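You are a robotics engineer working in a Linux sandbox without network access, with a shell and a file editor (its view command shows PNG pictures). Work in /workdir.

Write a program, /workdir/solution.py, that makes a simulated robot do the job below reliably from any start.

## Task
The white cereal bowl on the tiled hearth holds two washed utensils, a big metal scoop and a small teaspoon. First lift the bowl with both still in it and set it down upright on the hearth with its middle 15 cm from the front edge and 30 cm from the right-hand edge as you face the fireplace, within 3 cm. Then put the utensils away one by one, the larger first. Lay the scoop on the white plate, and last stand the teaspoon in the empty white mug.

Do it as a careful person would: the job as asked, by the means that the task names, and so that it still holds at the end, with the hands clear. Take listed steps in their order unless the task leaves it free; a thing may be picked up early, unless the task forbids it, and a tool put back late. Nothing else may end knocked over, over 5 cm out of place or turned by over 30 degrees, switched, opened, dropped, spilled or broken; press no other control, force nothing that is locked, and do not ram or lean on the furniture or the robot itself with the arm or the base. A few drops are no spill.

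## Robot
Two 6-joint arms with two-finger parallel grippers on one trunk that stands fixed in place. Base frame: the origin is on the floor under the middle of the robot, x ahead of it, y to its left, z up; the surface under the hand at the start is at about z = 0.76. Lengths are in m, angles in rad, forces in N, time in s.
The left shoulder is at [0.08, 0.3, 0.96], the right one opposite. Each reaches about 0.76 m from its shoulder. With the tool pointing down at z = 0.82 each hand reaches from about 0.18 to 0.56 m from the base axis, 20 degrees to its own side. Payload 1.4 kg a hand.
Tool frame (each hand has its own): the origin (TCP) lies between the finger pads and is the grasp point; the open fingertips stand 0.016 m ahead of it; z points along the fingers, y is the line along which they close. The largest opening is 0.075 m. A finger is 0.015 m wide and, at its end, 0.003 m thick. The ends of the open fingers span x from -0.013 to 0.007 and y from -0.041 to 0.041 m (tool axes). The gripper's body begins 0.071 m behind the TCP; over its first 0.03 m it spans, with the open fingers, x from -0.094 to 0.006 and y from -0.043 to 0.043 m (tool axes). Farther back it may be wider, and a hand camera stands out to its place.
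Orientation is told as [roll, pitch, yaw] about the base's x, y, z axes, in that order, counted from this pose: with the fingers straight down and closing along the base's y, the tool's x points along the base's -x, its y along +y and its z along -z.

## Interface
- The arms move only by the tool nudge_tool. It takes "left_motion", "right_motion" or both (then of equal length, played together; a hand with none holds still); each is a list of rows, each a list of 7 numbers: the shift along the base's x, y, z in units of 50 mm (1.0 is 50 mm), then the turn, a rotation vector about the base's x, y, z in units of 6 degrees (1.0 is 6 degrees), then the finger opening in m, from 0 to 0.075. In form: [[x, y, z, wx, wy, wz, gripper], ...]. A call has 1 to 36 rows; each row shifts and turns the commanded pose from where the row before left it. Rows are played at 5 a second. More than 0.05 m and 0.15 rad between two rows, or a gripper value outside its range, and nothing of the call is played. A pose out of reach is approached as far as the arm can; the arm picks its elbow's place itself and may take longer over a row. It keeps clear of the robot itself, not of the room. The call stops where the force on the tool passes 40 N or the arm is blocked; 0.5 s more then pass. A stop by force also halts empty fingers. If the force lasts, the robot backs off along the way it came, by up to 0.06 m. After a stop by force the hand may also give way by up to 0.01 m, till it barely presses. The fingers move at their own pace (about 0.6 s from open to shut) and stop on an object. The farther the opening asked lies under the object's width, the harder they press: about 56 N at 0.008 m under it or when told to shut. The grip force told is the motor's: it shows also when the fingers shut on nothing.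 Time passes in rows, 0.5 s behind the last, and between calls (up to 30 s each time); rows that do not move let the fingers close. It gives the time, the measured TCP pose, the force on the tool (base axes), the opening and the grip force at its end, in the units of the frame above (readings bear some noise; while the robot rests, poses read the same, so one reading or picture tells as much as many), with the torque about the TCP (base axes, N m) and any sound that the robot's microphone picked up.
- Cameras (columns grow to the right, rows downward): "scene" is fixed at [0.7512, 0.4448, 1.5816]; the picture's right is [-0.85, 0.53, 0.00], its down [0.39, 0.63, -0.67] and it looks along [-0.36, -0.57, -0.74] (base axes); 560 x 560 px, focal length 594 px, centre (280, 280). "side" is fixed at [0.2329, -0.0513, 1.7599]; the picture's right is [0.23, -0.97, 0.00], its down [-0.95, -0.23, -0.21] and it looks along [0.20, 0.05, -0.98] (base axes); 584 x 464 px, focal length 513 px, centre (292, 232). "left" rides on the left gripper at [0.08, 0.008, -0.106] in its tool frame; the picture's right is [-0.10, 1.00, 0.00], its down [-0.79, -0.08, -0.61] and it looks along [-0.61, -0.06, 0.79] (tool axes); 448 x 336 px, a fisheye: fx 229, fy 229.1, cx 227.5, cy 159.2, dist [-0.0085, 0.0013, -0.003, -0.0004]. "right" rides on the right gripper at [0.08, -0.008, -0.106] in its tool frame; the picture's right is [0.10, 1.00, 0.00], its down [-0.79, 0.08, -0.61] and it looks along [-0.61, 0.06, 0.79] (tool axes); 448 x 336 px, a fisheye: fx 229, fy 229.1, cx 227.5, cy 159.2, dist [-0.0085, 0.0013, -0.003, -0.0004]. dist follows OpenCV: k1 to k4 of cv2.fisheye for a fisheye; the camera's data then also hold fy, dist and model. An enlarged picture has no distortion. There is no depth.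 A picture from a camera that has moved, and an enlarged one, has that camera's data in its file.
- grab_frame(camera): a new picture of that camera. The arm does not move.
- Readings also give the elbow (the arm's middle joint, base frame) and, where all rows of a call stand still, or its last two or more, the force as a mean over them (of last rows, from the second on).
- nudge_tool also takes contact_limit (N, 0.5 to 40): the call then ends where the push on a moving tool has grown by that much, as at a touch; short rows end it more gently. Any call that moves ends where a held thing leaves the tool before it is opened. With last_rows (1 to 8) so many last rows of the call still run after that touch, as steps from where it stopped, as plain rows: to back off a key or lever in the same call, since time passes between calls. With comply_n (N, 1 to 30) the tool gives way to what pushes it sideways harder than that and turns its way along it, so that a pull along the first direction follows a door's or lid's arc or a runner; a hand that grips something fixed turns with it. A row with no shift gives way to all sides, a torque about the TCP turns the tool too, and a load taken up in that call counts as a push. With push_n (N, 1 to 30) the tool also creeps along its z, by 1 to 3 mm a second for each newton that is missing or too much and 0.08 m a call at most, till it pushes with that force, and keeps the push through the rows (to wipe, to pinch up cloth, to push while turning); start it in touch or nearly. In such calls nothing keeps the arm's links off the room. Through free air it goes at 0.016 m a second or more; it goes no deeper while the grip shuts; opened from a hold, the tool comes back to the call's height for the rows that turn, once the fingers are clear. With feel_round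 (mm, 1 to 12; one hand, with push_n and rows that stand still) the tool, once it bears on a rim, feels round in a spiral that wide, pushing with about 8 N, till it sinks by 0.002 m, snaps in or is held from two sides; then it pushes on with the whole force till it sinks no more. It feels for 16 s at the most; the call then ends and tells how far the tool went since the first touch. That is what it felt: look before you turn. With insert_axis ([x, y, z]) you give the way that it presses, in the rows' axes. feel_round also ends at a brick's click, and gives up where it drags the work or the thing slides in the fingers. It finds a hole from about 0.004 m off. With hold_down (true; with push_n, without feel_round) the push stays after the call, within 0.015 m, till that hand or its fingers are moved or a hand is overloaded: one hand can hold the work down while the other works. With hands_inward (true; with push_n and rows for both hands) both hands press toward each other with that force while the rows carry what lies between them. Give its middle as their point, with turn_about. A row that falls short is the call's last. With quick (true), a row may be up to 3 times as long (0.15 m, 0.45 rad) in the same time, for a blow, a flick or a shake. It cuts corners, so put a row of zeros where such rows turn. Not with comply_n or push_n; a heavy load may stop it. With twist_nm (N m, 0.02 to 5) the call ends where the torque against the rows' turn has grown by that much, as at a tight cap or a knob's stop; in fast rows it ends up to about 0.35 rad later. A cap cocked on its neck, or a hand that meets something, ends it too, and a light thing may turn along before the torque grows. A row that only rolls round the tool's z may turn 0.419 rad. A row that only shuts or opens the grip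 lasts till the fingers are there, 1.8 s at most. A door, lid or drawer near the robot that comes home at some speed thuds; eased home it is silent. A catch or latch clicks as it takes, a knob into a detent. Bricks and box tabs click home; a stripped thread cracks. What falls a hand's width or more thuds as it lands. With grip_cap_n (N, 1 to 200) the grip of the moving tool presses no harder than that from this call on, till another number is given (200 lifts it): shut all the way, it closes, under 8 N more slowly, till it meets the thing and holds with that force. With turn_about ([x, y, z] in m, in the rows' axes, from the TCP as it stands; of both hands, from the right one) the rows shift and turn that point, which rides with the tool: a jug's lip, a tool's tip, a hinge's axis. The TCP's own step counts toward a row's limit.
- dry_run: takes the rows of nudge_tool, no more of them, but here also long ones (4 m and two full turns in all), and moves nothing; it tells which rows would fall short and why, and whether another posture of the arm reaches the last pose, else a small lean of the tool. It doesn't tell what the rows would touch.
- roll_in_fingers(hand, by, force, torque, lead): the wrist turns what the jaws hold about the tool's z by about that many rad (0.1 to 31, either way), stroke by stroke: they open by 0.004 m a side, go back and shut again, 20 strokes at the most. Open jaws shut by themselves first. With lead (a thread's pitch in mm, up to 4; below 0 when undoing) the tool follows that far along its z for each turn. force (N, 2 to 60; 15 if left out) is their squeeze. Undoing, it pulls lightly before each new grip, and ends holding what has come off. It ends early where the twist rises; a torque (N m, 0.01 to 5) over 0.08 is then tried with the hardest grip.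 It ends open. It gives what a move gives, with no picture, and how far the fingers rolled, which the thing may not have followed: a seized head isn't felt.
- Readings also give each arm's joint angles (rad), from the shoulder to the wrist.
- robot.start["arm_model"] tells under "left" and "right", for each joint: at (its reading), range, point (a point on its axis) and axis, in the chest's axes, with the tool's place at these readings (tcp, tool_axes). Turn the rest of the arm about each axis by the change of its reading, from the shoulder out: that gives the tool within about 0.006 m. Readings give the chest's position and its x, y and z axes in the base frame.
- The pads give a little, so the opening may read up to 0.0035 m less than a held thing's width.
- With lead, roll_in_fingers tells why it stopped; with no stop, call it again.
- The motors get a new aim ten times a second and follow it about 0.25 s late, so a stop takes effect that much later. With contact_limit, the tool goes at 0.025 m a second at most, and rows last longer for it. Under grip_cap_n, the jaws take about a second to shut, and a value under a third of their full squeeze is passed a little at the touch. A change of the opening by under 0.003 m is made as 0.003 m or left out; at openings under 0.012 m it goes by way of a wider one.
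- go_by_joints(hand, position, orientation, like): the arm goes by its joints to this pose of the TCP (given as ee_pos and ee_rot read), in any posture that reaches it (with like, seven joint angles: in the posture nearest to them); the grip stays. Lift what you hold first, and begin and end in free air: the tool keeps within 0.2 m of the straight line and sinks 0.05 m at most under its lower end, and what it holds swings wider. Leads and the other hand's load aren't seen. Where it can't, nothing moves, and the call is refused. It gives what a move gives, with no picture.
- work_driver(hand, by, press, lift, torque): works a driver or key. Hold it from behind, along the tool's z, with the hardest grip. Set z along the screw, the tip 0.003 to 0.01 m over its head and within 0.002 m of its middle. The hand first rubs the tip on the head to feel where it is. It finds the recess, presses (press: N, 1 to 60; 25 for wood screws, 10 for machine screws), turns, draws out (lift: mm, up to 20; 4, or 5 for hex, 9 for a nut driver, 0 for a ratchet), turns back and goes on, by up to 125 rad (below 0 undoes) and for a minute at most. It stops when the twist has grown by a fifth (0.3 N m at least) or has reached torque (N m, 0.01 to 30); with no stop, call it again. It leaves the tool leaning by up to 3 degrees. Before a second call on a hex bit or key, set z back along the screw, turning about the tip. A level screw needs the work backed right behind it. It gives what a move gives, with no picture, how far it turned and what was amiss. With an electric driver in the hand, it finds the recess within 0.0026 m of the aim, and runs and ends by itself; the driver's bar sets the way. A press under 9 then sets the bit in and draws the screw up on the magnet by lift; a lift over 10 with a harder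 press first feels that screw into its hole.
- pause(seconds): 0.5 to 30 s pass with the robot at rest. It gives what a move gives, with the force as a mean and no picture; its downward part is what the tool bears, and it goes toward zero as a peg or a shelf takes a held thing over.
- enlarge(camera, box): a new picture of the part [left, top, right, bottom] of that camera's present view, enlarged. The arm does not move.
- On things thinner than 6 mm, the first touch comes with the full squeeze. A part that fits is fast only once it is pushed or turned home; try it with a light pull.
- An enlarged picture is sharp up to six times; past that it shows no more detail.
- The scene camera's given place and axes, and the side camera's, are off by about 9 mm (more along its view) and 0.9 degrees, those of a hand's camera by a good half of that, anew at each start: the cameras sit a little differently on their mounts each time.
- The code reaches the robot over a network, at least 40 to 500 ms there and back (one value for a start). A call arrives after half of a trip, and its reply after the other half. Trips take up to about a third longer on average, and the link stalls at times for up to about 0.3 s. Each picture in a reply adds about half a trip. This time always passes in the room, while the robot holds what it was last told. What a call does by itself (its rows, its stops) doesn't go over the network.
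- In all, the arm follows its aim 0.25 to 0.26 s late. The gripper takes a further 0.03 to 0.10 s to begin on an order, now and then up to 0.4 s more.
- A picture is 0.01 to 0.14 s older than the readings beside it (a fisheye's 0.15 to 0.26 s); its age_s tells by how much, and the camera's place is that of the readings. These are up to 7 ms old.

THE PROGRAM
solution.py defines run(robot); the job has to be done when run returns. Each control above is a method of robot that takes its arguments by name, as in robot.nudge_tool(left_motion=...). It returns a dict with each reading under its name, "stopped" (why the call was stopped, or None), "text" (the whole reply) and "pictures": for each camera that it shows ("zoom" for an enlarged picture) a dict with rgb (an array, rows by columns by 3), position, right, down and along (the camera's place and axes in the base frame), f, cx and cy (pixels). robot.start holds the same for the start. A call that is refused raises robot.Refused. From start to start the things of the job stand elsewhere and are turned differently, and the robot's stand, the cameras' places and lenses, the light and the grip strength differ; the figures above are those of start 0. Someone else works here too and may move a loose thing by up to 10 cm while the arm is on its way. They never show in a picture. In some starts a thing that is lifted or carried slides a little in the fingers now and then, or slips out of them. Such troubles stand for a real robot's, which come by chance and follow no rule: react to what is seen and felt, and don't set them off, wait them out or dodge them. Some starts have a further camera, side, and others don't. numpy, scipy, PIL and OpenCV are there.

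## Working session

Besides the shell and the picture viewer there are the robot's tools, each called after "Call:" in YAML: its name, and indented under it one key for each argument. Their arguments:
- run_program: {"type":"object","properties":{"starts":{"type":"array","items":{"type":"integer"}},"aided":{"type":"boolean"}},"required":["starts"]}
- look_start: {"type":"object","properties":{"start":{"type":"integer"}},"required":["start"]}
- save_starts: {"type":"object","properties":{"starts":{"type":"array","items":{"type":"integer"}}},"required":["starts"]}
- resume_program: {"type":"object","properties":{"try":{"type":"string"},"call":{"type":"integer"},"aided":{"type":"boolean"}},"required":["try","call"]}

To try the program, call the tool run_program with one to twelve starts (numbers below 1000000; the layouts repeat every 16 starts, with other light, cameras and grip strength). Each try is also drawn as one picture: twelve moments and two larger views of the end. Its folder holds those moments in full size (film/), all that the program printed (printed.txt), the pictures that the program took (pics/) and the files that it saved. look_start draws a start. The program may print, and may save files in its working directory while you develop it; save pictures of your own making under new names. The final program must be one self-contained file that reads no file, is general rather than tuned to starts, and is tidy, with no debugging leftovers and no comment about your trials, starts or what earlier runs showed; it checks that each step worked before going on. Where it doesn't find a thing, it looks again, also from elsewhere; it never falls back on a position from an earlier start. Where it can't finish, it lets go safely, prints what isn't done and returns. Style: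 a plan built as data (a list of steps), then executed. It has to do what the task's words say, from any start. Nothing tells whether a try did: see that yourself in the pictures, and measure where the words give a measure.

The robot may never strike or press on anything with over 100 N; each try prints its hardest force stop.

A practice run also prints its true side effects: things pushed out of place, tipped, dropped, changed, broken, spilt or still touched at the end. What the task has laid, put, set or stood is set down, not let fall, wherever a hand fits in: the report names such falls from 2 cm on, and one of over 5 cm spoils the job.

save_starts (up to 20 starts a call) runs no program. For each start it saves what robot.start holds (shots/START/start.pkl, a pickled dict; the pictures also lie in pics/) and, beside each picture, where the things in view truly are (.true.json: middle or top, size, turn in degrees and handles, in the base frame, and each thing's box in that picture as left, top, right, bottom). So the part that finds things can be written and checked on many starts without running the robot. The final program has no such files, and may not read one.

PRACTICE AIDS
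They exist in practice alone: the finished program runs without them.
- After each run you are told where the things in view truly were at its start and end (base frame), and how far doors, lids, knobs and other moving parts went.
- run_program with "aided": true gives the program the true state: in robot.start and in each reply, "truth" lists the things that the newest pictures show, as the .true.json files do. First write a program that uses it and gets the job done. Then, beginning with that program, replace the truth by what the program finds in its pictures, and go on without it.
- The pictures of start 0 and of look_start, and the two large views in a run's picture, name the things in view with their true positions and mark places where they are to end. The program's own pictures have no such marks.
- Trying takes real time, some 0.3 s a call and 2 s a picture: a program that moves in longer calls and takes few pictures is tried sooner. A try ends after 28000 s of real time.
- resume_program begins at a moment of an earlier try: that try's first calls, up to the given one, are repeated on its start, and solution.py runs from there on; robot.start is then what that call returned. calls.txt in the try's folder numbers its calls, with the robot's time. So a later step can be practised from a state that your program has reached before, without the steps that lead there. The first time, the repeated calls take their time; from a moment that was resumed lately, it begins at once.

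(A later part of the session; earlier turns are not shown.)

```bash
cd /workdir && ls && wc -l src/*.py && cat build.py && cat dbg.py
```

```text
build.py
core.py
dbg.py
dev.py
exp1.py
exp2.py
exp3.py
exp3_body.py
exp4.py
exp4_body.py
hand_loc.pkl
mont.py
pics
runs
scoopfit.pkl
shapeviews.pkl
shots
solution.py
src
start0
t_balls.py
t_balls2.py
t_cal.py
t_clut.py
t_edge.py
t_feas.py
t_find.py
t_find2.py
t_fing.py
t_fing2.py
t_fit.py
t_grid.py
t_h2.py
t_hand.py
t_hearth.py
t_kin.py
t_list.py
t_model.py
t_out.py
t_plan.py
t_pose.py
t_shape.py
t_shape2.py
t_show.py
t_sight.py
t_stat.py
t_stiff.py
t_v.py
t_x.py
v
   233 src/a_geom.py
   120 src/b_tiles.py
   162 src/c_shapes.py
    84 src/d_kin.py
    53 src/e_body.py
   177 src/f_arm.py
   142 src/g_room.py
   220 src/h_grasps.py
    94 src/i_sight.py
   223 src/j_find.py
    61 src/k_hearth.py
   175 src/l_watch.py
   219 src/m_job.py
  1963 total
import glob,sys
def source(extra=None):
    s=''.join(open(f).read() for f in sorted(glob.glob('/workdir/src/*.py')))
    if extra: s+='\n'+open(extra).read()
    return s
if __name__=='__main__':
    open('/workdir/core.py','w').write(source())
    open('/workdir/solution.py','w').write(source(sys.argv[1] if len(sys.argv)>1 else None))
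import pickle, time as _time
class Tap:
    """dev only: records calls"""
    def __init__(s,robot):
        s.r=robot; s.start=robot.start; s.truth={}; s.log=[]; s.n=0; s.f=open('log.txt','w'); s.last=robot.start; s._t(robot.start); s.Refused=robot.Refused
    def _t(s,r):
        for t in r.get('truth') or []: s.truth[t['name']]=t
    def __getattr__(s,name):
        def call(**k):
            r=getattr(s.r,name)(**k); s.n+=1; s._t(r)
            if 'left_ee_pos' in r: s.last=r
            if r.get('stopped'): s.say('STOP',r['stopped'])
            if 'sound' in r.get('text','').lower() or 'heard' in r.get('text','').lower(): s.say('SOUND',[l for l in r['text'].split('\n') if 'sound' in l.lower() or 'heard' in l.lower()])
            return r
        return call
    def say(s,*a):
        with np.printoptions(precision=3,suppress=True,linewidth=200): print(f"[{s.n} t={s.last.get('time',0):.0f}]",*a,file=s.f,flush=True)
    def keep(s,tag,views,**k):
        s.log.append(dict(tag=tag,n=s.n,truth=dict(s.truth),views=[dict(rgb=v.rgb.astype(np.uint8),pose=v.pose,focal=v.focal,centre=v.centre,fisheye=v.fisheye,hidden=v.hidden>0.5,camera=v.camera,placed=getattr(v,'placed',None)) for v in views if v is not None],**k))
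    def close(s): pickle.dump(s.log,open('log.pkl','wb'))
_play=Arm.play
def _logged_play(self,aims,**o):
    before=self.read; stop=_play(self,aims,**o); r=self.robot.last
    self.robot.log.append(dict(tag='play',n=self.robot.n,side=self.side,aims=aims,before=before,read=self.read,tool=self.tool,q=r[self.side+'_joint angles'],force=r[self.side+'_contact_force'],load=dict(self.load),bearing=self.bearing,width=self.width,stop=stop,truth=dict(self.robot.truth)))
    return stop
Arm.play=_logged_play
```

```bash
cd /workdir && cat src/l_watch.py src/m_job.py
```

```text
# ----------------------------------------------------------------------------- keeping track of things

# Poses of the left hand (place, azimuth, lean, roll); the right hand's are their mirror images.
RAISED = (0.42, 0.3, 0.98), 0, 0.12, 0
SURVEY = [((0.58, 0.28, 1.05), 0, 0.6, 1.8), ((0.56, 0.1, 1.05), -0.4, 0.65, -1.8)]
PARKED = (0.28, 0.55, 0.98), 0.9, 0.3, 0
LABELS = {"bowl": "bowl", "plate": "plate", "mug": "mug", "scoop": "scoop", "spoon": "teaspoon"}
# The least score and agreement of a sighting that can be believed.
CONVINCING = {"bowl": (0.07, 0.36), "plate": (0.1, 0.45), "mug": (0.12, 0.45), "glass": (0.25, 0.25),
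              "scoop": (0.17, 0.48), "spoon": (0.14, 0.57)}


class Trouble(Exception):
    """Something is not as a step needs it."""


def hand_pose(arm, place, azimuth, lean, roll):
    sign = 1 if arm.side == "left" else -1
    return tool_pose(np.multiply(place, [1, sign, 1]), sign * azimuth, lean, sign * roll)


class Watcher:
    """Finds the hearth and the things on it, and keeps the room up to date."""

    def __init__(self, robot):
        self.robot = robot
        self.arms = {side: Arm(robot, side) for side in ("left", "right")}
        self.sight, self.room = Sight(robot, self.arms), Room()

    def route(self, arm, start, end, load):
        other = next(other for other in self.arms.values() if other is not arm)
        finder = level_route if "bowl" in load else free_route
        return finder(arm, self.room.having(**dict.fromkeys(load)), start, end, load, other.balls(other.tool, WIDE))

    def travel(self, arm, tool):
        path, cost = self.route(arm, arm.tool, tool, arm.load)
        if cost >= BARRED:
            raise Trouble("there is no clear way for the arm")
        stop = arm.follow(path, STEADY if "bowl" in arm.load else EASY if arm.load else BRISK)
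        if stop and not arm.load:
            raise Trouble(stop)

    def park(self, arm):
        """Take an empty hand out of the way; if it is hemmed in, straight up first."""
        home = hand_pose(arm, *PARKED)
        for _ in range(4):
            try:
                if arm.miss(home) > 0.04:
                    self.travel(arm, home)
                return
            except Trouble:
                arm.follow(line(arm.tool, shifted(arm.tool, 0.04 * UP)), STEADY)

    def peer(self, point, turns=0):
        """A picture of a point from a hand's camera close over it, in a list; turns picks another side."""
        azimuth, lean, roll, far = combinations(SPINS[7:18], np.arange(0, 1, 0.2), np.arange(-6, 7) * 0.3, [0.22, 0.3]).T
        axes = tool_pose(np.zeros(3), azimuth, lean, roll)
        options = []
        for arm in self.arms.values():
            cameras = axes @ arm.mount
            rays = cameras[:, :3, :3] @ unit([0, -0.33, 1])
            tools = shifted(axes, point - far[:, None] * rays - cameras[:, :3, 3])
            costs = 2 * rays[:, 2] + 0.1 * np.abs(roll) + far + 0.8 * bool(turns) * rays @ heading(2.1 * turns)
            costs += BARRED * ((arm.margin(tools) < 0.15) | (self.room.arm_gaps(arm, tools, WIDE) < 0.04))
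            options.append((costs.min(), tools[costs.argmin()], arm))
        cost, tool, arm = min(options, key=lambda option: option[0])
        if cost > BARRED / 2:
            return []
        arm.opening = WIDE
        self.travel(arm, tool)
        view = self.sight.view(arm.side)
        self.park(arm)
        return [view]

    def believe(self, name, sighting):
        convincing = sighting.beats(*CONVINCING[name])
        if convincing:
            self.room = self.room.having(**{name: sighting.at})
        return convincing

    def survey(self):
        """Look over the hearth with every camera: for its corner, the crockery and whatever else is there."""
        views = []
        self.sight.anchor(self.robot.start["pictures"])
        for arm in self.arms.values():
            arm.opening = WIDE
            if arm.tool[2, 3] < RAISED[0][2] - 0.03:
                arm.follow(line(arm.tool, shifted(arm.tool, (0, 0, 0.06))), BRISK)
            self.travel(arm, hand_pose(arm, *RAISED))
            if not self.sight.fixed and not self.sight.anchor(self.sight.fresh_pictures()):
                raise Trouble("no fixed camera shows the hearth's tiles")
            own = [self.sight.view(arm.side)]
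            for spot in SURVEY:
                self.travel(arm, hand_pose(arm, *spot))
                own.append(self.sight.view(arm.side))
            arm.fingers = finger_shift(own, arm.mount, arm.width)
            views += [self.sight.mask(view) for view in own if view.placed]
            self.park(arm)
        views += self.sight.overview()
        for name in CROCKERY + ("glass",):
            for spot in [None, (0.5, 0.3), (0.65, 0), (0.5, -0.3)][:4 if name in CROCKERY else 1]:
                views += self.peer(np.r_[spot, LEVEL + 0.1]) if spot else []
                if self.believe(name, find_standing(name, views, self.room.things, (0.55, 0), 0.65)):
                    break
            if name in CROCKERY and name not in self.room.things:
                raise Trouble(f"the {name} is not to be seen")
        self.locate_utensil("scoop", self.sight.close_ups(self.room.middle("bowl"), 0.15), self.room.middle("bowl"), 0.06)
        for turns in range(3):
            hearth, plainness = find_hearth(views, self.sight.tiles)
            self.room.clutter = find_clutter(views, self.room.things, self.sight.tiles, hearth)
            if plainness.min() > 1.0:
                self.room.hearth = hearth
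                return
            views += self.peer(carry(hearth, np.array([[0.12, 0.05 + 0.05 * turns, 0.05]]))[0], turns)
        raise Trouble("the hearth's edges are not plain to see")

    def locate_crockery(self, name, views):
        """Bring a standing thing's place up to date. True if it was found, None if its place is hidden."""
        things = self.room.things
        sighting = find_standing(name, views, things, things[name][:3, 3], 0.01)
        if sighting.agrees > 0.6 and self.believe(name, sighting):
            return True
        farther = find_standing(name, views, things, things[name][:3, 3], 0.22)
        if farther.score > sighting.score + 0.05 and self.believe(name, farther):
            move = farther.at[:3, 3] - things[name][:3, 3]
            riders = [rider for rider in UTENSILS if rider in things and name in CROCKERY
                      and self.room.having(**{name: things[name]}).within(rider, name)]
            self.room = self.room.having(**{rider: shifted(things[rider], move) for rider in riders})
            return True
        return self.believe(name, sighting) or (None if sighting.seen < 0.25 else False)

    def sight_utensil(self, name, views, middle, radius):
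        things = self.room.things
        sightings = [find_lying(name, views, things, middle, radius)]
        if name == "spoon" and np.linalg.norm((things["mug"][:3, 3] - middle)[:2]) < radius + 0.04:
            sightings.append(find_in_mug(views, things))
        return max(sightings, key=lambda sighting: sighting.score)

    def locate_utensil(self, name, views, middle, radius):
        return bool(views) and self.believe(name, self.sight_utensil(name, views, middle, radius))

    def search(self, name, overview):
        """Look for a utensil that isn't plain to see where it was: round about, then from a hand."""
        last = self.room.middle(name if name in self.room.things else "bowl")
        spots = [last] + [self.room.things[other][:3, 3] for other in ("bowl", "mug", "plate")]
        for turns, spot in enumerate(spots):
            views = self.peer(spot, turns)
            if self.locate_utensil(name, views + self.sight.close_ups(spot, 0.15), spot, 0.06):
                return
            if turns == 0 or np.linalg.norm(spot - last) > 0.12:
                hint = self.sight_utensil(name, views + (self.sight.close_ups(spot, 0.32) or overview), spot, 0.25)
                spot = carry(hint.at, SHAPES[name].middle[None])[0]
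                if self.locate_utensil(name, self.peer(spot) + self.sight.close_ups(spot, 0.15), spot, 0.04):
                    return
        raise Trouble(f"the {LABELS[name]} is not to be seen")

    def take_stock(self):
        """With the hands parked, see where everything is now."""
        overview = self.sight.overview()
        if "glass" in self.room.things:
            self.locate_crockery("glass", overview)
        for name in CROCKERY:
            if not any(self.locate_crockery(name, overview + (self.peer(self.room.middle(name), turns) if turns >= 0 else []))
                       for turns in range(-1, 3)):
                raise Trouble(f"the {name} is not to be seen")
        seen_at, views = np.zeros(3), []
        for name in UTENSILS:
            middle = self.room.middle(name if name in self.room.things else "bowl")
            if np.linalg.norm(middle - seen_at) > 0.06:
                seen_at, views = middle, self.sight.close_ups(middle, 0.15)
            if not self.locate_utensil(name, views, middle, 0.05):
                if name == "spoon" and self.room.within("scoop", "bowl"):
                    continue  # it can hide under the scoop
                self.search(name, overview)

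# ----------------------------------------------------------------------------- handling

class Worker(Watcher):
    """Runs errands: takes a thing, carries it and sets it down, looking before and after each move."""

    def __init__(self, robot):
        super().__init__(robot)
        self.bowl_carried, self.bowl_turns = False, 0

    def choose(self, errand):
        """The best way to run an errand, or None. The bowl is turned so that its utensils can be reached later."""
        arms = self.arms.values()
        if errand is not BOWL:
            return min(all_ways(arms, self.room, errand), key=lambda way: way.cost, default=None)
        best = None
        for way in all_ways(arms, self.room, BOWL, (bowl_at_goal(self.room)[0], outlook(arms, self.room)), each=True)[:10]:
            if best and way.cost + 0.2 > best.cost:
                break
            start = self.room.things["bowl"] @ way.grasp
            ends = shifted(np.array([start, way.place @ way.grasp]), BOWL.rise * UP)
            way.cost += self.route(way.arm, *ends, self.load_of(BOWL, start))[1]
            best = min(best or way, way, key=lambda way: way.cost)
        return best

    def load_of(self, errand, tool):
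        things = self.room.things
        riders = [name for name in errand.riders if name in things and self.room.within(name, errand.thing)]
        return {name: inverse(tool) @ things[name] for name in [errand.thing] + riders}

    def look_close(self, arm, middle):
        """Pictures of a place from the fixed cameras and from the hand, which is set right by them."""
        hand = self.sight.view(arm.side)
        if not hand.placed:
            camera = place_on_things(hand, self.room.having(**dict.fromkeys(arm.load)).things)
            if camera is not None:
                hand.pose = camera
                arm.correct(camera)
        return self.sight.close_ups(middle, 0.15) + [hand]

    def take(self, errand, way):
        """Go to the thing, see that it is still there, close the fingers on it and lift it."""
        arm, name = way.arm, errand.thing
        planned = self.room.things[name] @ way.grasp
        arm.opening = errand.opening
        self.travel(arm, backed_off(planned, STANDOFF))
        views, bowl = self.look_close(arm, self.room.middle(name)), self.room.middle("bowl")
        if name == "bowl" or self.room.within(name, "bowl"):
            if self.locate_crockery("bowl", views) is False or np.linalg.norm(self.room.middle("bowl") - bowl) > 0.012:
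                raise Trouble("the bowl is no longer where it was")
        if name in UTENSILS:
            sighting = self.sight_utensil(name, views, self.room.middle(name), 0.03)
            if not self.believe(name, sighting) and sighting.seen > 0.4:
                raise Trouble(f"the {LABELS[name]} is no longer where it was")
            way = next(iter(all_ways([arm], self.room, errand, near=planned)), None)
        if way is None or apart(planned, self.room.things[name] @ way.grasp) > 0.06:
            raise Trouble(f"the {LABELS[name]} lies otherwise than it seemed to")
        grasp = self.room.things[name] @ way.grasp
        grasp = shifted(grasp, -0.002 * UP * (grasp[2, 3] < LEVEL + 0.02))  # let the tips touch the tiles
        stop = arm.reach(backed_off(grasp, STANDOFF - 0.02), within=0.004) or arm.reach(grasp, within=0.002)
        if stop or arm.miss(grasp) > 0.012:
            raise Trouble(stop or f"the fingers don't get to the {LABELS[name]}")
        arm.set_fingers(*np.arange(0.028, -0.001, -0.004).clip(0))
        if arm.width < errand.thinnest:
            raise Trouble(f"the fingers missed the {LABELS[name]}")
        arm.load, arm.bearing = self.load_of(errand, arm.tool), True
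        start = arm.tool
        arm.follow(line(start, start), GENTLE)
        for share in (0.4, 1):
            arm.follow(line(arm.tool, shifted(start, share * errand.rise * UP)), GENTLE, keep_lead=share == 1)
        return way

    def check_load(self, arm, errand):
        """See that the thing is still held, and how; returns the pictures taken for that."""
        name = errand.thing
        before = self.room.middle(name)
        self.room = self.room.having(**{name: arm.tool @ held for name, held in arm.load.items()})
        lost, views = arm.width < errand.thinnest, []
        if not lost:
            views = self.look_close(arm, self.room.middle(name))
            self.room = self.room.having(**{name: arm.tool @ held for name, held in arm.load.items()})
            sighting = find_held(name, views, self.room.things, arm.tool, arm.load[name])
            if sighting.beats(*CONVINCING[name]):
                self.room = after_errand(self.room, replace(errand, riders=tuple(arm.load)), sighting.at)
                arm.load = {name: inverse(arm.tool) @ self.room.things[name] for name in arm.load}
            elif name == "spoon":
                lying = find_lying(name, views + self.sight.close_ups(before, 0.15), self.room.having(spoon=None).things, before, 0.08)
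                lost = lying.score > sighting.score + 0.15 and self.believe(name, lying)
        if lost:
            self.drop_load(arm, name)
            raise Trouble(f"the {LABELS[name]} is out of the fingers")
        return views

    def drop_load(self, arm, name):
        """The hand is empty: reckon that the thing lies under it, till it is seen again."""
        at = self.room.things[name]
        at = pose(turn(np.arctan2(at[1, 0], at[0, 0]) * UP), at[:3, 3]) if name == "bowl" else at
        self.room = after_errand(self.room, replace(BOWL, thing=name, riders=tuple(arm.load)), rested(at, name, self.room.things))
        arm.load, arm.bearing = {}, False

    def bring(self, errand, arm, wished):
        """Carry what the hand holds to the errand's place, if may be with the tool as wished, and set it down."""
        name = errand.thing
        for _ in range(5):
            views = self.check_load(arm, errand) + self.sight.overview()
            for other in self.room.things.keys() - {name, *UTENSILS}:
                if self.locate_crockery(other, views) is False and other in CROCKERY:
                    raise Trouble(f"the {other} is no longer where it was")
            grasp = inverse(arm.load[name])
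            places, costs = errand.places(self.room.having(**dict.fromkeys(arm.load)))
            costs = costs + (0 if wished is None else (60 if name == "bowl" else 25) * apart(wished, places @ grasp))
            ways = best_ways(arm, self.room, replace(errand, riders=tuple(arm.load), roomy=0.0), grasp[None], 0, places, costs)
            if not ways:
                raise Trouble(f"the {LABELS[name]} can't be put down as it is held")
            wished = ways[0].place @ grasp
            above = shifted(wished, errand.descent * UP)
            if arm.miss(above) < 0.03:
                return self.set_down(errand, arm, wished)
            self.travel(arm, above)
        raise Trouble(f"the {LABELS[name]} doesn't get to its place")

    def set_down(self, errand, arm, tool):
        """Lower the load till it rests, hand its weight over, let go and draw back."""
        stop = arm.reach(shifted(tool, 0.85 * errand.descent * UP), within=0.004)
        stop = stop or arm.reach(shifted(tool, 0.002 * UP), within=0.003)
        if arm.width < errand.thinnest or arm.miss(tool) > 0.018:
            raise Trouble(stop or f"the {LABELS[errand.thing]} doesn't get down")
        arm.bearing = False
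        arm.follow(line(arm.tool, tool), GENTLE)
        self.let_go(errand, arm)

    def let_go(self, errand, arm):
        if arm.load:
            self.room = self.room.having(**{name: arm.tool @ held for name, held in arm.load.items()})
            if errand.thing == "bowl":
                self.drop_load(arm, "bowl")
        arm.load, arm.bearing = {}, False
        arm.set_fingers(*np.minimum(arm.width + np.array([0.004, 0.008, 1]), errand.opening))
        arm.follow(line(arm.tool, backed_off(arm.tool, STANDOFF)), STEADY)

    def unburden(self, errand, arm):
        """After trouble, put down whatever the hand still holds, and draw back."""
        try:
            if arm.load:
                arm.reach(shifted(arm.tool, 0.02 * UP), within=0.01)
                return self.bring(errand.aside(), arm, None)
        except Trouble:
            if arm.load:
                held = arm.load[errand.thing]
                arm.bearing = False
                arm.follow(line(arm.tool, rested(arm.tool @ held, errand.thing, self.room.things) @ inverse(held)), GENTLE)
        self.let_go(errand, arm)

    def run_errand(self, errand):
        """Run an errand. Where no grasp suits both ends, first turn the bowl or put the thing somewhere handier."""
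        in_bowl = errand.thing in UTENSILS and self.room.within(errand.thing, "bowl")
        way = self.choose(errand)
        if way is None and in_bowl and self.bowl_turns < 2:
            self.bowl_turns += 1
            errand, way = BOWL, self.choose(BOWL)
        if way is None:
            errand = errand.aside()
            way = self.choose(errand)
        if way is None:
            raise Trouble(f"neither hand can take the {LABELS[errand.thing]}")
        try:
            way = self.take(errand, way)
            self.bring(errand, way.arm, way.place @ way.grasp)
            self.bowl_carried |= errand is BOWL
        except Trouble:
            self.unburden(errand, way.arm)
            raise
        finally:
            self.park(way.arm)

    def holds(self, name, support):
        return name not in self.room.things and support == "bowl" or self.room.within(name, support)

    def bowl_is_placed(self):
        off = carry(inverse(self.room.hearth), self.room.middle("bowl")[None])[0] - GOAL
        return self.bowl_carried and np.hypot(*off[:2]) < 0.02


# ----------------------------------------------------------------------------- the plan

@dataclass
class Step:
    words: str
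    errand: Errand
    is_done: Callable


PLAN = [
    Step("have the teaspoon in the bowl", replace(SPOON, places=spoon_in_bowl, descent=0.05),
         lambda worker: worker.bowl_carried or worker.holds("spoon", "bowl")),
    Step("have the scoop in the bowl", replace(SCOOP, places=scoop_in_bowl),
         lambda worker: worker.bowl_carried or worker.holds("scoop", "bowl")),
    Step("set the bowl down at its place", BOWL, Worker.bowl_is_placed),
    Step("lay the scoop on the plate", SCOOP, lambda worker: worker.holds("scoop", "plate")),
    Step("stand the teaspoon in the mug", SPOON, lambda worker: worker.holds("spoon", "mug")),
]
MOST_ROUNDS = 12


def run(robot):
    """Look, do the first step that isn't done, and so on till all are."""
    worker, left = Worker(robot), PLAN
    for rounds in range(MOST_ROUNDS + 1):
        try:
            if worker.room.hearth is None:
                worker.survey()
            worker.take_stock()
            left = [step for step in PLAN if not step.is_done(worker)]
            if not left or rounds == MOST_ROUNDS:
                break
            worker.run_errand(left[0].errand)
        except Trouble as trouble:
            print(f"Trouble: {trouble}.")
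    print("Not done: " + "; ".join(step.words for step in left) + "." if left else "All done.")
```

```bash
cd /workdir && cat src/a_geom.py src/b_tiles.py src/c_shapes.py
```

```text
import copy
from dataclasses import dataclass, replace
from typing import Callable

import cv2
import numpy as np
from scipy import ndimage
from scipy.optimize import least_squares
from scipy.spatial import cKDTree
from scipy.spatial.transform import Rotation

# ----------------------------------------------------------------------------- geometry

UP = np.array([0.0, 0.0, 1.0])
DEG = np.pi / 180


def unit(v):
    v = np.asarray(v, float)
    return v / (np.linalg.norm(v, axis=-1, keepdims=True) + 1e-12)


def heading(angle):
    """Level unit vectors for the given angles."""
    angle = np.asarray(angle, float)
    return np.stack([np.cos(angle), np.sin(angle), 0 * angle], -1)


def turn(vector):
    """Rotation matrices of rotation vectors."""
    vector = np.asarray(vector, float)
    return Rotation.from_rotvec(vector.reshape(-1, 3)).as_matrix().reshape(vector.shape + (3,))


def turn_vector(matrix):
    return Rotation.from_matrix(matrix.reshape(-1, 3, 3)).as_rotvec().reshape(matrix.shape[:-1])


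def pose(rotation, place):
    """4 x 4 transforms from rotations and places."""
    rotation, place = np.asarray(rotation, float), np.asarray(place, float)
    out = np.zeros(np.broadcast_shapes(rotation.shape[:-2], place.shape[:-1]) + (4, 4))
    out[..., :3, :3], out[..., :3, 3], out[..., 3, 3] = rotation, place, 1
    return out


def inverse(t):
    back = np.swapaxes(t[..., :3, :3], -1, -2)
    return pose(back, -np.einsum("...ij,...j->...i", back, t[..., :3, 3]))


def carry(t, points):
    """Points (n x 3) under one transform or a stack of them."""
    return points @ np.swapaxes(t[..., :3, :3], -1, -2) + t[..., None, :3, 3]


def shifted(t, shift):
    return pose(t[..., :3, :3], t[..., :3, 3] + shift)


def nudged(t, step):
    """t shifted by step[:3] and turned about its own origin by step[3:], in the room's axes."""
    return pose(turn(step[..., 3:]) @ t[..., :3, :3], t[..., :3, 3] + step[..., :3])


def step_between(a, b):
    """The step for which nudged(a, step) is b."""
    swing = b[..., :3, :3] @ np.swapaxes(a[..., :3, :3], -1, -2)
    return np.concatenate([b[..., :3, 3] - a[..., :3, 3], turn_vector(swing)], -1)


def combinations(*choices):
    """All ways to pick one value from each list, one to a row."""
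    return np.stack([g.ravel() for g in np.meshgrid(*choices, indexing="ij")], -1).astype(float)


def wrapped(value, period=2 * np.pi):
    return (value + period / 2) % period - period / 2


def peak_offsets(profiles, step):
    """Place (from the middle) and height of the highest peak in each row."""
    rows = np.arange(len(profiles))
    best = profiles[:, 1:-1].argmax(1) + 1
    before, top, after = (profiles[rows, best + k] for k in (-1, 0, 1))
    fine = np.clip(0.5 * (before - after) / np.minimum(before - 2 * top + after, -1e-9), -0.5, 0.5)
    return (best + fine - (profiles.shape[1] - 1) / 2) * step, top


def lookup(image, pixels):
    """Bilinear samples of an image at pixels (... x 2)."""
    flat = pixels.reshape(-1, 2).astype(np.float32)
    count = len(flat)
    flat = np.pad(flat, ((0, -count % 1024 if count else 1024), (0, 0))).reshape(-1, 1024, 2)
    values = cv2.remap(image, flat, None, cv2.INTER_LINEAR, borderMode=cv2.BORDER_REPLICATE)
    values = values.reshape((-1,) + image.shape[2:])[:count]
    return values.reshape(pixels.shape[:-1] + image.shape[2:])


# ----------------------------------------------------------------------------- pictures

class View:
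    """A picture with its lens and its camera's pose (x right, y down, z along the view)."""

    def __init__(self, picture, camera=None):
        self.camera, self.placed = camera, True
        self.rgb = np.asarray(picture["rgb"], np.float32)
        axes = np.array([picture["right"], picture["down"], picture["along"]], float).T
        self.told = pose(Rotation.from_matrix(axes).as_matrix(), picture["position"])
        self.pose = self.told
        self.focal = np.array([picture["f"], picture.get("fy", picture["f"])], float)
        self.centre = np.array([picture["cx"], picture["cy"]], float) - 0.5
        self.fisheye = picture.get("dist") if picture.get("model") == "fisheye" else None
        self.size = np.array(self.rgb.shape[1::-1])
        self.log = np.log(cv2.GaussianBlur(self.rgb, (0, 0), 0.6) + 10)
        self.red = np.ascontiguousarray(self.log[..., 0] - self.log[..., 1])
        self.hidden = np.zeros(self.red.shape, np.float32)
        self._slopes, self._edges = {}, None

    @property
    def place(self):
        return self.pose[:3, 3]

    def pixels(self, points, at=None):
        """Where points of the room show in the picture."""
        at = self.pose if at is None else at
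        local = (points - at[:3, 3]) @ at[:3, :3]
        if self.fisheye is None:
            return self.centre + self.focal * local[..., :2] / np.maximum(local[..., 2:], 1e-4)
        aside = np.linalg.norm(local[..., :2], axis=-1, keepdims=True) + 1e-12
        angle = np.minimum(np.arctan2(aside, local[..., 2:]), 1.4)
        bent = angle * np.polyval(np.r_[self.fisheye[::-1], 1], angle ** 2)
        return self.centre + self.focal * bent * local[..., :2] / aside

    def rays(self, pixels):
        """Directions in the room in which pixels look."""
        flat = (pixels - self.centre) / self.focal
        if self.fisheye is not None:
            bent = np.linalg.norm(flat, axis=-1, keepdims=True) + 1e-12
            angle = bent
            for _ in range(4):
                angle = bent / np.polyval(np.r_[self.fisheye[::-1], 1], angle ** 2)
            flat = flat / bent * np.tan(np.minimum(angle, 1.5))
        return unit(np.concatenate([flat, np.ones_like(flat[..., :1])], -1)) @ self.pose[:3, :3].T

    def inside(self, pixels, margin=2):
        ok = np.all((pixels >= margin) & (pixels <= self.size - 1 - margin), -1)
        if self.fisheye is not None:
            ok &= np.linalg.norm((pixels - self.centre) / self.focal, axis=-1) < 0.98
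        return ok

    def shows(self, points):
        return self.inside(self.pixels(points))

    def sample(self, image, points):
        return lookup(image, self.pixels(points))

    def free(self, pixels):
        """Whether pixels lie in the picture and off the robot."""
        return self.inside(pixels) & (lookup(self.hidden, pixels) < 0.5)

    def detail(self, point):
        """Pixels per metre at a point."""
        return self.focal[0] / np.linalg.norm(point - self.place)

    def slopes(self, blur):
        """Gradients of brightness and redness, scaled so that a step reads as its height."""
        blur = round(2 * np.log2(max(blur, 0.7))) / 2
        if blur not in self._slopes:
            both = cv2.GaussianBlur(np.dstack([self.log[..., 1], self.red]), (0, 0), 2 ** blur)
            gain = np.hypot(2 ** blur, 1.0) * 2.5 / 8
            self._slopes[blur] = np.dstack([cv2.Sobel(both, -1, 1 - k, k, scale=gain) for k in (0, 1)])
        return self._slopes[blur]

    def steps(self, pixels, normals, blur):
        """Steps of brightness and redness along normals, and across them."""
        slopes = lookup(self.slopes(blur), pixels)
        x, y = normals[..., :1], normals[..., 1:]
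        return slopes[..., :2] * x + slopes[..., 2:] * y, slopes[..., 2:] * x - slopes[..., :2] * y

    def edge_near(self, pixels, normals):
        """Distance from pixels to the nearest edge that runs the same way, and how crowded such edges are."""
        ways = 12
        if self._edges is None:
            light = cv2.GaussianBlur(self.rgb[..., 1], (0, 0), 2)[..., None]
            slopes = self.slopes(1) * (light + 10) / (light + 30)
            sizes = np.hypot(slopes[..., :2], slopes[..., 2:])
            x, y = np.moveaxis(np.where(sizes[..., 1:] > sizes[..., :1], slopes[..., 1::2], slopes[..., ::2]), -1, 0)
            least = 1000 * max(0.03, 1.8 * np.median(sizes.max(-1)))
            found = cv2.Canny(np.int16(1000 * x), np.int16(1000 * y), least, 2.2 * least, L2gradient=True) > 0
            found &= self.hidden < 0.5
            angles = np.arctan2(y, x)
            masks = [found & (np.abs(wrapped(angles - k * np.pi / ways, np.pi)) < 16 * DEG) for k in range(ways)]
            self._edges = np.concatenate([np.dstack([cv2.distanceTransform(np.uint8(~mask), cv2.DIST_L2, 3),
                                                     cv2.blur(np.float32(mask), (61, 61))]) for mask in masks])
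        way = np.rint(np.arctan2(normals[..., 1], normals[..., 0]) * ways / np.pi) % ways
        rows = np.clip(pixels, 0, self.size - 1) + way[..., None] * [0, self.size[1]]
        return np.moveaxis(lookup(self._edges, rows), -1, 0)

    def outline(self, points, tangents):
        """Pixels of points on curves, and the curves' normals in the picture."""
        pixels = self.pixels(points)
        way = unit(self.pixels(points + 1e-3 * tangents) - pixels)
        return pixels, way[..., ::-1] * [1, -1]


def climb(score, start, spread, rounds=6, crowd=120, seed=0):
    """Maximise score (a function of a stack of vectors) by sampling ever closer round the best ones."""
    rng = np.random.default_rng(seed)
    best, shape = np.array(start, float), np.diag(np.square(spread))
    middle, top = best, -np.inf
    for _ in range(rounds):
        tries = np.r_[[best, middle], middle + rng.normal(size=(crowd, len(best))) @ np.linalg.cholesky(shape).T]
        values = score(tries)
        elite = tries[np.argsort(-values)[:crowd // 8]]
        best, top = elite[0], values.max()
        shape = 0.8 * (elite - middle).T @ (elite - middle) / len(elite) + 0.12 * shape
        middle = elite.mean(0)
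    return best, top


def onto_level(origin, directions, height):
    """Where rays meet a level plane."""
    reach = (height - origin[..., 2:]) / np.minimum(directions[..., 2:], -1e-3)
    return origin + directions * reach


def level_grid(middle, half, cell, height):
    """A square raster of points on a level plane; rows go along x, columns along y."""
    steps = np.arange(-half, half + cell / 2, cell)
    x, y = np.meshgrid(middle[0] + steps, middle[1] + steps, indexing="ij")
    return np.stack([x, y, np.full_like(x, height)], -1)


# ----------------------------------------------------------------------------- the tiled hearth

TILE = 0.1235
GROUT = 0.007


def grout_evidence(view, frame, half, cell=0.002):
    """How much each place of a raster on the hearth looks like a joint that runs along y, or along x."""
    points = carry(frame, level_grid((0, 0), half, cell, 0))
    pixels = view.pixels(points)
    seen = view.inside(pixels)
    pale = -lookup(view.red, pixels)
    maps = []
    for axis in (0, 1):
        smooth = ndimage.gaussian_filter(pale, np.roll([0.0015, 0.005], axis) / cell)
        gap = int(round(1.2 * GROUT / cell))
        ridge = smooth - np.maximum(np.roll(smooth, gap, axis), np.roll(smooth, -gap, axis))
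        maps.append((np.clip(ridge - 0.03, 0, 0.12) / 0.12 * seen).astype(np.float32))
    return maps


def guess_tiles(view, middle):
    """A frame on a crossing of the joints near middle, with its axes along them, as the view places it."""
    half, cell = 0.4, 0.002
    weight = np.maximum(*grout_evidence(view, pose(np.eye(3), middle), half, cell))
    places = np.argwhere(weight > 0.3) * cell - half
    angles = np.arange(0, 180) * DEG
    waves = np.exp(2j * np.pi / TILE * (places @ heading(angles)[:, :2].T)).sum(0)
    best = np.argmax(np.abs(waves[:90]) + np.abs(waves[90:]))
    phases = np.angle(waves[[best, best + 90]]) * TILE / (2 * np.pi)
    axes = turn(angles[best] * UP)
    return pose(axes, middle + axes[:, :2] @ phases)


def joint_samples(view, tiles, reach):
    """Points on the joints that the view shows sharply enough, with the directions across them."""
    foot = carry(inverse(tiles), view.place[None])[0]
    lines = np.arange(-int(reach / TILE) - 1, int(reach / TILE) + 2)
    along = (lines[:, None] + np.linspace(0.14, 0.86, 6)).ravel()
    a, b = (g.ravel() for g in np.meshgrid(lines, along))
    cells = np.r_[np.c_[a, b], np.c_[b, a]] + np.round(foot[:2] / TILE)
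    points = carry(tiles, np.c_[cells * TILE, np.zeros(len(cells))])
    across = np.repeat(tiles[:3, :2].T, len(a), 0)
    width = np.linalg.norm(view.pixels(points + GROUT * across) - view.pixels(points), axis=1)
    keep = view.shows(points) & (width > 1.0) & (np.linalg.norm(points - view.place, axis=1) < reach)
    return points[keep], across[keep]


def fit_to_tiles(view, tiles, start, spread, ranges=(0.024, 0.012, 0.006, 0.004)):
    """Camera pose that lays the joints on the picture, near start.

    Returns the pose, the number of joint pieces that agree and the pose's information matrix.
    """
    view.pose = start
    reach = 0.5 + 1.3 * (start[2, 3] - tiles[2, 3])
    prior = np.diag(np.repeat(spread, 3) ** -2.0)
    count, information = 0, prior
    for span in ranges:
        points, across = joint_samples(view, tiles, reach)
        if len(points) < 12:
            return view.pose, 0, prior
        cell, gap = 0.001, int(round(1.2 * GROUT / 0.001))
        offsets = np.arange(-int(span / cell) - gap, int(span / cell) + gap + 1) * cell
        lengthwise = np.cross(UP, across)[:, None, None] * np.linspace(-0.008, 0.008, 5)[:, None]
        patch = points[:, None, None] + across[:, None, None] * offsets[:, None, None] + lengthwise
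        pale = ndimage.gaussian_filter1d(-view.sample(view.red, patch).mean(2), 2.0, axis=1)
        before, after = pale[:, :-2 * gap], pale[:, 2 * gap:]
        shift, _ = peak_offsets(pale[:, gap:-gap] - (before + after) / 2, cell)
        ridge = pale[:, gap:-gap] - np.maximum(before, after)
        strength = ridge[np.arange(len(points)), np.rint(shift / cell + ridge.shape[1] // 2).astype(int)]
        found = strength > 0.06
        if found.sum() < 12:
            return view.pose, 0, prior
        points, across = points[found], across[found]
        rays = unit(points + across * shift[found, None] - view.place) @ view.pose[:3, :3]
        per_metre = np.linalg.norm(view.pixels(points + 1e-3 * across) - view.pixels(points), axis=1) * 1e3
        noise = np.hypot(0.0004, 0.4 / per_metre)

        def misses(at):
            hits = onto_level(at[:3, 3], rays @ at[:3, :3].T, tiles[2, 3])
            return np.sum((hits - points) * across, 1)

        for scale in span * np.array([0.5, 0.3, 0.2, 0.15]):
            miss = misses(view.pose)
            slopes = np.array([misses(nudged(view.pose, 1e-5 * e)) - miss for e in np.eye(6)]).T / 1e-5
            weight = 1 / (1 + (miss / np.maximum(scale, 1.5 * noise)) ** 2) ** 2 / noise ** 2
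            information = slopes.T @ (slopes * weight[:, None]) + prior
            pull = slopes.T @ (weight * miss) + prior @ step_between(start, view.pose)
            view.pose = nudged(view.pose, -np.linalg.solve(information, pull))
        count = int(np.sum(np.abs(misses(view.pose)) < 2 * noise))
    return view.pose, count, information


def search_tiles(view, tiles, start, pivot, span):
    """Poses within span of turning about pivot that roughly lay the joints on the picture, best first."""
    view.pose = start
    half, cell = 0.5, 0.002
    foot = np.round(carry(inverse(tiles), view.place[None])[0] / TILE) * [TILE, TILE, 0]
    frame = tiles @ pose(np.eye(3), foot)
    rng = np.random.default_rng(0)
    steps = np.arange(-span, span + 1e-6, 1.2 * DEG)
    swings = np.stack(np.meshgrid(steps, steps, steps, indexing="ij"), -1).reshape(-1, 3)
    rotations = turn(swings)
    poses = pose(rotations, pivot - rotations @ pivot) @ start
    local = inverse(frame) @ poses
    score = np.zeros(len(poses))
    for axis, evidence in enumerate(grout_evidence(view, frame, half, cell)):
        places = np.argwhere(evidence > 0.5) * cell - half
        points = carry(frame, np.c_[places, np.zeros(len(places))])
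        weight = np.linalg.norm(points - view.place, axis=1) ** -2.0
        if len(points) < 50:
            continue
        rays = (points[rng.choice(len(points), 250, p=weight / weight.sum())] - view.place) @ start[:3, :3]
        hits = onto_level(local[:, None, :3, 3], rays @ np.swapaxes(local[:, :3, :3], 1, 2), 0)
        score += np.exp(-0.5 * (wrapped(hits[..., axis], TILE) / 0.006) ** 2).mean(1)
    cube = score.reshape((len(steps),) * 3)
    peaks = np.flatnonzero((cube == ndimage.maximum_filter(cube, 3)).ravel())
    return poses[peaks[np.argsort(-score[peaks])][:3]]


# ----------------------------------------------------------------------------- shapes of the things

def resampled(corners, spacing):
    """Evenly spaced points on a polyline."""
    corners = np.asarray(corners, float)
    run = np.r_[0, np.cumsum(np.linalg.norm(np.diff(corners, axis=0), axis=1))]
    stops = np.linspace(0, run[-1], max(2, int(run[-1] / spacing) + 1))
    return np.stack([np.interp(stops, run, column) for column in corners.T], -1)


def revolved(profile):
    """Points on the surface that a profile (radius, height) sweeps about z."""
    rings = [r * heading(np.linspace(0, 2 * np.pi, int(r * 3000) + 2)) + h * UP
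             for r, h in resampled(profile, 0.002)]
    return np.concatenate(rings)


def table_values(table, cells):
    """Entries of a 3-d table at the nearest cells; 1 outside it."""
    flat = cells.reshape(-1, 3).T
    return ndimage.map_coordinates(table, flat, order=0, cval=1.0).reshape(cells.shape[:-1])


def ring(radius, height):
    return radius * heading(np.linspace(0, 2 * np.pi, 90)) + height * UP


def strand(line, radii=0.0, facing=(0, 0, 0), outward=0.0, least=-0.05):
    """Pieces of an outline: a sharp edge along a line, or both sides of a row of balls with these radii.

    A piece shows only on the side it faces (in the thing's axes, plus outward from its z axis), by at least least.
    Columns: middle (3), direction (3), radius, its growth, side, facing (3), least, length.
    """
    radii = np.broadcast_to(radii, len(line))
    run = np.r_[0, np.cumsum(np.linalg.norm(np.diff(np.c_[line, radii], axis=0), axis=1))]
    rows = resampled(np.c_[line, radii], min(0.003, run[-1] / 12))
    middles, steps = (rows[1:] + rows[:-1]) / 2, np.diff(rows, axis=0)
    lengths = np.linalg.norm(steps[:, :3], axis=1)
    faces = np.add(facing, outward * unit(middles[:, :3] * [1, 1, 0]))
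    return np.concatenate([np.c_[middles[:, :3], unit(steps[:, :3]), middles[:, 3], steps[:, 3] / lengths,
                                 0 * lengths + side, faces, 0 * lengths + least, np.linalg.norm(steps, axis=1)]
                           for side in ((1, -1) if radii.any() else (1,))])


def lathe(profile, axis=UP):
    """Outline of a surface of revolution, given as (radius, place along the axis)."""
    radius, along = ndimage.gaussian_filter1d(resampled(profile, 0.002), 2, axis=0, mode="nearest").T
    slope = np.gradient(radius, along)
    pieces = strand(along[:, None] * axis, radius)
    slope = np.interp(pieces[:, :3] @ axis, along, slope)
    pieces[:, :3] += (pieces[:, 6] * slope)[:, None] * axis
    pieces[:, 6], pieces[:, 7] = pieces[:, 6] * np.hypot(1, slope), slope / np.hypot(1, slope)
    return pieces


class Shape:
    """A surface in its own frame, with its outline, a table of distances to it and a coarse cover of balls."""

    CELL, RANGE = 0.002, 0.07

    def __init__(self, surface, outline, thickness, spacing):
        self.surface, self.outline = surface, np.concatenate(outline)
        self.middle = (surface.min(0) + surface.max(0)) / 2
        self.reach = np.linalg.norm(surface - self.middle, axis=1).max()
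        self.low = surface.min(0) - self.RANGE
        empty = np.ones(((surface.max(0) + self.RANGE - self.low) / self.CELL).astype(int) + 2, bool)
        empty[tuple(np.rint((surface - self.low) / self.CELL).astype(int).T)] = False
        self.table = (ndimage.distance_transform_edt(empty) * self.CELL - thickness / 2).astype(np.float32)
        _, picks = np.unique(np.floor(surface / spacing), axis=0, return_index=True)
        self.balls = np.c_[surface[picks], np.full(len(picks), thickness / 2)]

    def distance(self, at, points):
        return table_values(self.table, ((points - at[:3, 3]) @ at[:3, :3] - self.low) / self.CELL)

    def contour(self, eyes, every):
        """Points, directions and seen lengths of the outline's pieces, from eyes in the thing's frame."""
        pieces = np.split(self.outline[::every], [3, 6, 7, 8, 9, 12, 13], 1)
        middle, way, radius, growth, side, facing, least, length = pieces
        far = np.linalg.norm(middle - eyes[:, None], axis=-1, keepdims=True)
        sight = (middle - eyes[:, None]) / far
        cosine = np.sum(sight * way, -1, keepdims=True)
        sine = np.sqrt(np.maximum(1 - cosine ** 2, 1e-6))
        lengthwise = (way - cosine * sight) / sine
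        back = -radius / far
        along = (-growth - back * cosine) / sine
        rest = 1 - back ** 2 - along ** 2
        normal = back * sight + along * lengthwise + side * np.sqrt(np.abs(rest)) * np.cross(sight, lengthwise)
        shows = (rest > 0) & (np.sum(facing * np.where(radius > 0, normal, -sight), -1, keepdims=True) > least)
        return middle + radius * normal, np.cross(sight, normal), (every * length * sine * shows)[..., 0]


# Crockery: the origin is under the middle, the profile runs through the middle of the wall.
BOWL_PROFILE = [(0, 0.007), (0.033, 0.007), (0.045, 0.015), (0.056, 0.026), (0.064, 0.04), (0.07, 0.054),
                (0.073, 0.066)]
PLATE_PROFILE = [(0, 0.007), (0.064, 0.007), (0.08, 0.012), (0.098, 0.018)]
MUG_PROFILE = [(0, 0.006), (0.037, 0.006), (0.0375, 0.093)]
GLASS_PROFILE = [(0, 0.002), (0.034, 0.002), (0.039, 0.091)]
MUG_HANDLE = [(0.038, 0, 0.078), (0.058, 0, 0.081), (0.071, 0, 0.067), (0.071, 0, 0.046), (0.057, 0, 0.029),
              (0.038, 0, 0.024)]

# Scoop: the origin is where the handle meets the back plate, x runs along the handle, z to the open side.
SCOOP_SECTIONS = np.array(  # x, half width, height of the edge, height of the keel
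    [(0, 0.0353, 0.012, -0.018), (-0.03, 0.0372, 0.015, -0.016), (-0.06, 0.0375, 0.0163, -0.0145),
     (-0.08, 0.0372, 0.0155, -0.013), (-0.1, 0.0353, 0.012, -0.012), (-0.113, 0.032, 0.007, -0.010),
     (-0.123, 0.0245, 0.002, -0.008), (-0.13, 0.013, -0.003, -0.007), (-0.133, 0, -0.006, -0.006)])
SCOOP_HANDLE = np.array([(0, 0.008), (0.018, 0.007), (0.04, 0.008), (0.06, 0.0095), (0.074, 0.0097),
                         (0.082, 0.0075), (0.087, 0)])  # x, radius

# Teaspoon: the origin is its middle, x runs toward the hollow's tip, z to the hollow's open side.
SPOON_SECTIONS = np.array(  # x, half width, height
    [(-0.07, 0.001, 0.003), (-0.066, 0.0042, 0.003), (-0.055, 0.0042, 0.0025), (-0.03, 0.0031, 0.004),
     (0, 0.0021, 0.0058), (0.016, 0.0015, 0.005), (0.025, 0.003, 0.0026), (0.033, 0.011, 0.0015),
     (0.044, 0.0143, 0.0005), (0.056, 0.0121, 0.0006), (0.0665, 0.007, 0.0008), (0.07, 0, 0.0015)])


def scoop_surface():
    arc = np.linspace(0, np.pi, 60)
    parts = [revolved(SCOOP_HANDLE[:, ::-1])[:, [2, 0, 1]]]
    for x, width, edge, keel in resampled(SCOOP_SECTIONS, 0.002):
        parts.append(np.c_[0 * arc + x, width * np.cos(arc), edge + (keel - edge) * np.sin(arc) ** 0.8])
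    back = parts[1]
    return np.concatenate(parts + [back[0] * UP + (back - back[0] * UP) * k for k in np.linspace(0, 1, 16)])


def spoon_surface():
    across = np.linspace(-1, 1, 15)
    return np.concatenate([np.c_[0 * across + x, width * across,
                                 height - max(0, width - 0.005) * 0.7 * (1 - across ** 2)]
                           for x, width, height in resampled(SPOON_SECTIONS, 0.002)])


def scoop_outline():
    x, width, edge, keel = SCOOP_SECTIONS.T
    arc = np.linspace(0, np.pi, 30)
    back = np.c_[0 * arc, width[0] * np.cos(arc), edge[0] + (keel - edge)[0] * np.sin(arc) ** 0.8]
    return [strand(np.c_[x, side * width, edge], facing=(0, side, 1), least=-1) for side in (1, -1)] + [
        strand(back[[0, -1]]), strand(back, facing=(1, 0, -1), least=-0.65),
        strand(np.c_[x, 0 * x, keel + width][:4], width[:4], -UP), lathe(SCOOP_HANDLE[:, ::-1], np.eye(3)[0])]


def spoon_outline():
    x, width, height = SPOON_SECTIONS[6:].T
    keel = height - np.maximum(width - 0.005, 0) * 0.7 + 0.001
    return [strand(SPOON_SECTIONS * [1, side, 1]) for side in (1, -1)] + [
        strand(np.c_[x, 0 * x, keel], 0.001, -UP, least=0.85)]


SHAPES = {
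    "bowl": Shape(np.r_[revolved(BOWL_PROFILE), revolved([(0.032, 0.002), (0.032, 0.007)])],
                  [strand(ring(*BOWL_PROFILE[-1]), 0.002, UP, least=-0.1), lathe(np.add(BOWL_PROFILE[2:], (0.002, -0.001)))],
                  0.004, 0.022),
    "plate": Shape(revolved(PLATE_PROFILE), [strand(ring(*PLATE_PROFILE[-1]), 0.002, outward=1)], 0.004, 0.03),
    "mug": Shape(np.concatenate([revolved(MUG_PROFILE)] + [resampled(MUG_HANDLE, 0.002) + (0, y, 0)
                                                           for y in (-0.005, 0, 0.005)]),
                 [strand(ring(0.038, 0.094), 0.002), lathe([(0.0383, 0.005), (0.04, 0.093)]),
                  strand(ring(0.0373, 0.002), outward=1), strand(np.array(MUG_HANDLE), 0.0065)], 0.005, 0.02),
    "glass": Shape(revolved(GLASS_PROFILE), [strand(ring(*GLASS_PROFILE[-1])), strand(ring(*GLASS_PROFILE[1])),
                                             lathe(GLASS_PROFILE[1:])], 0.004, 0.02),
    "scoop": Shape(scoop_surface(), scoop_outline(), 0.002, 0.014),
    "spoon": Shape(spoon_surface(), spoon_outline(), 0.002, 0.008),
}
```

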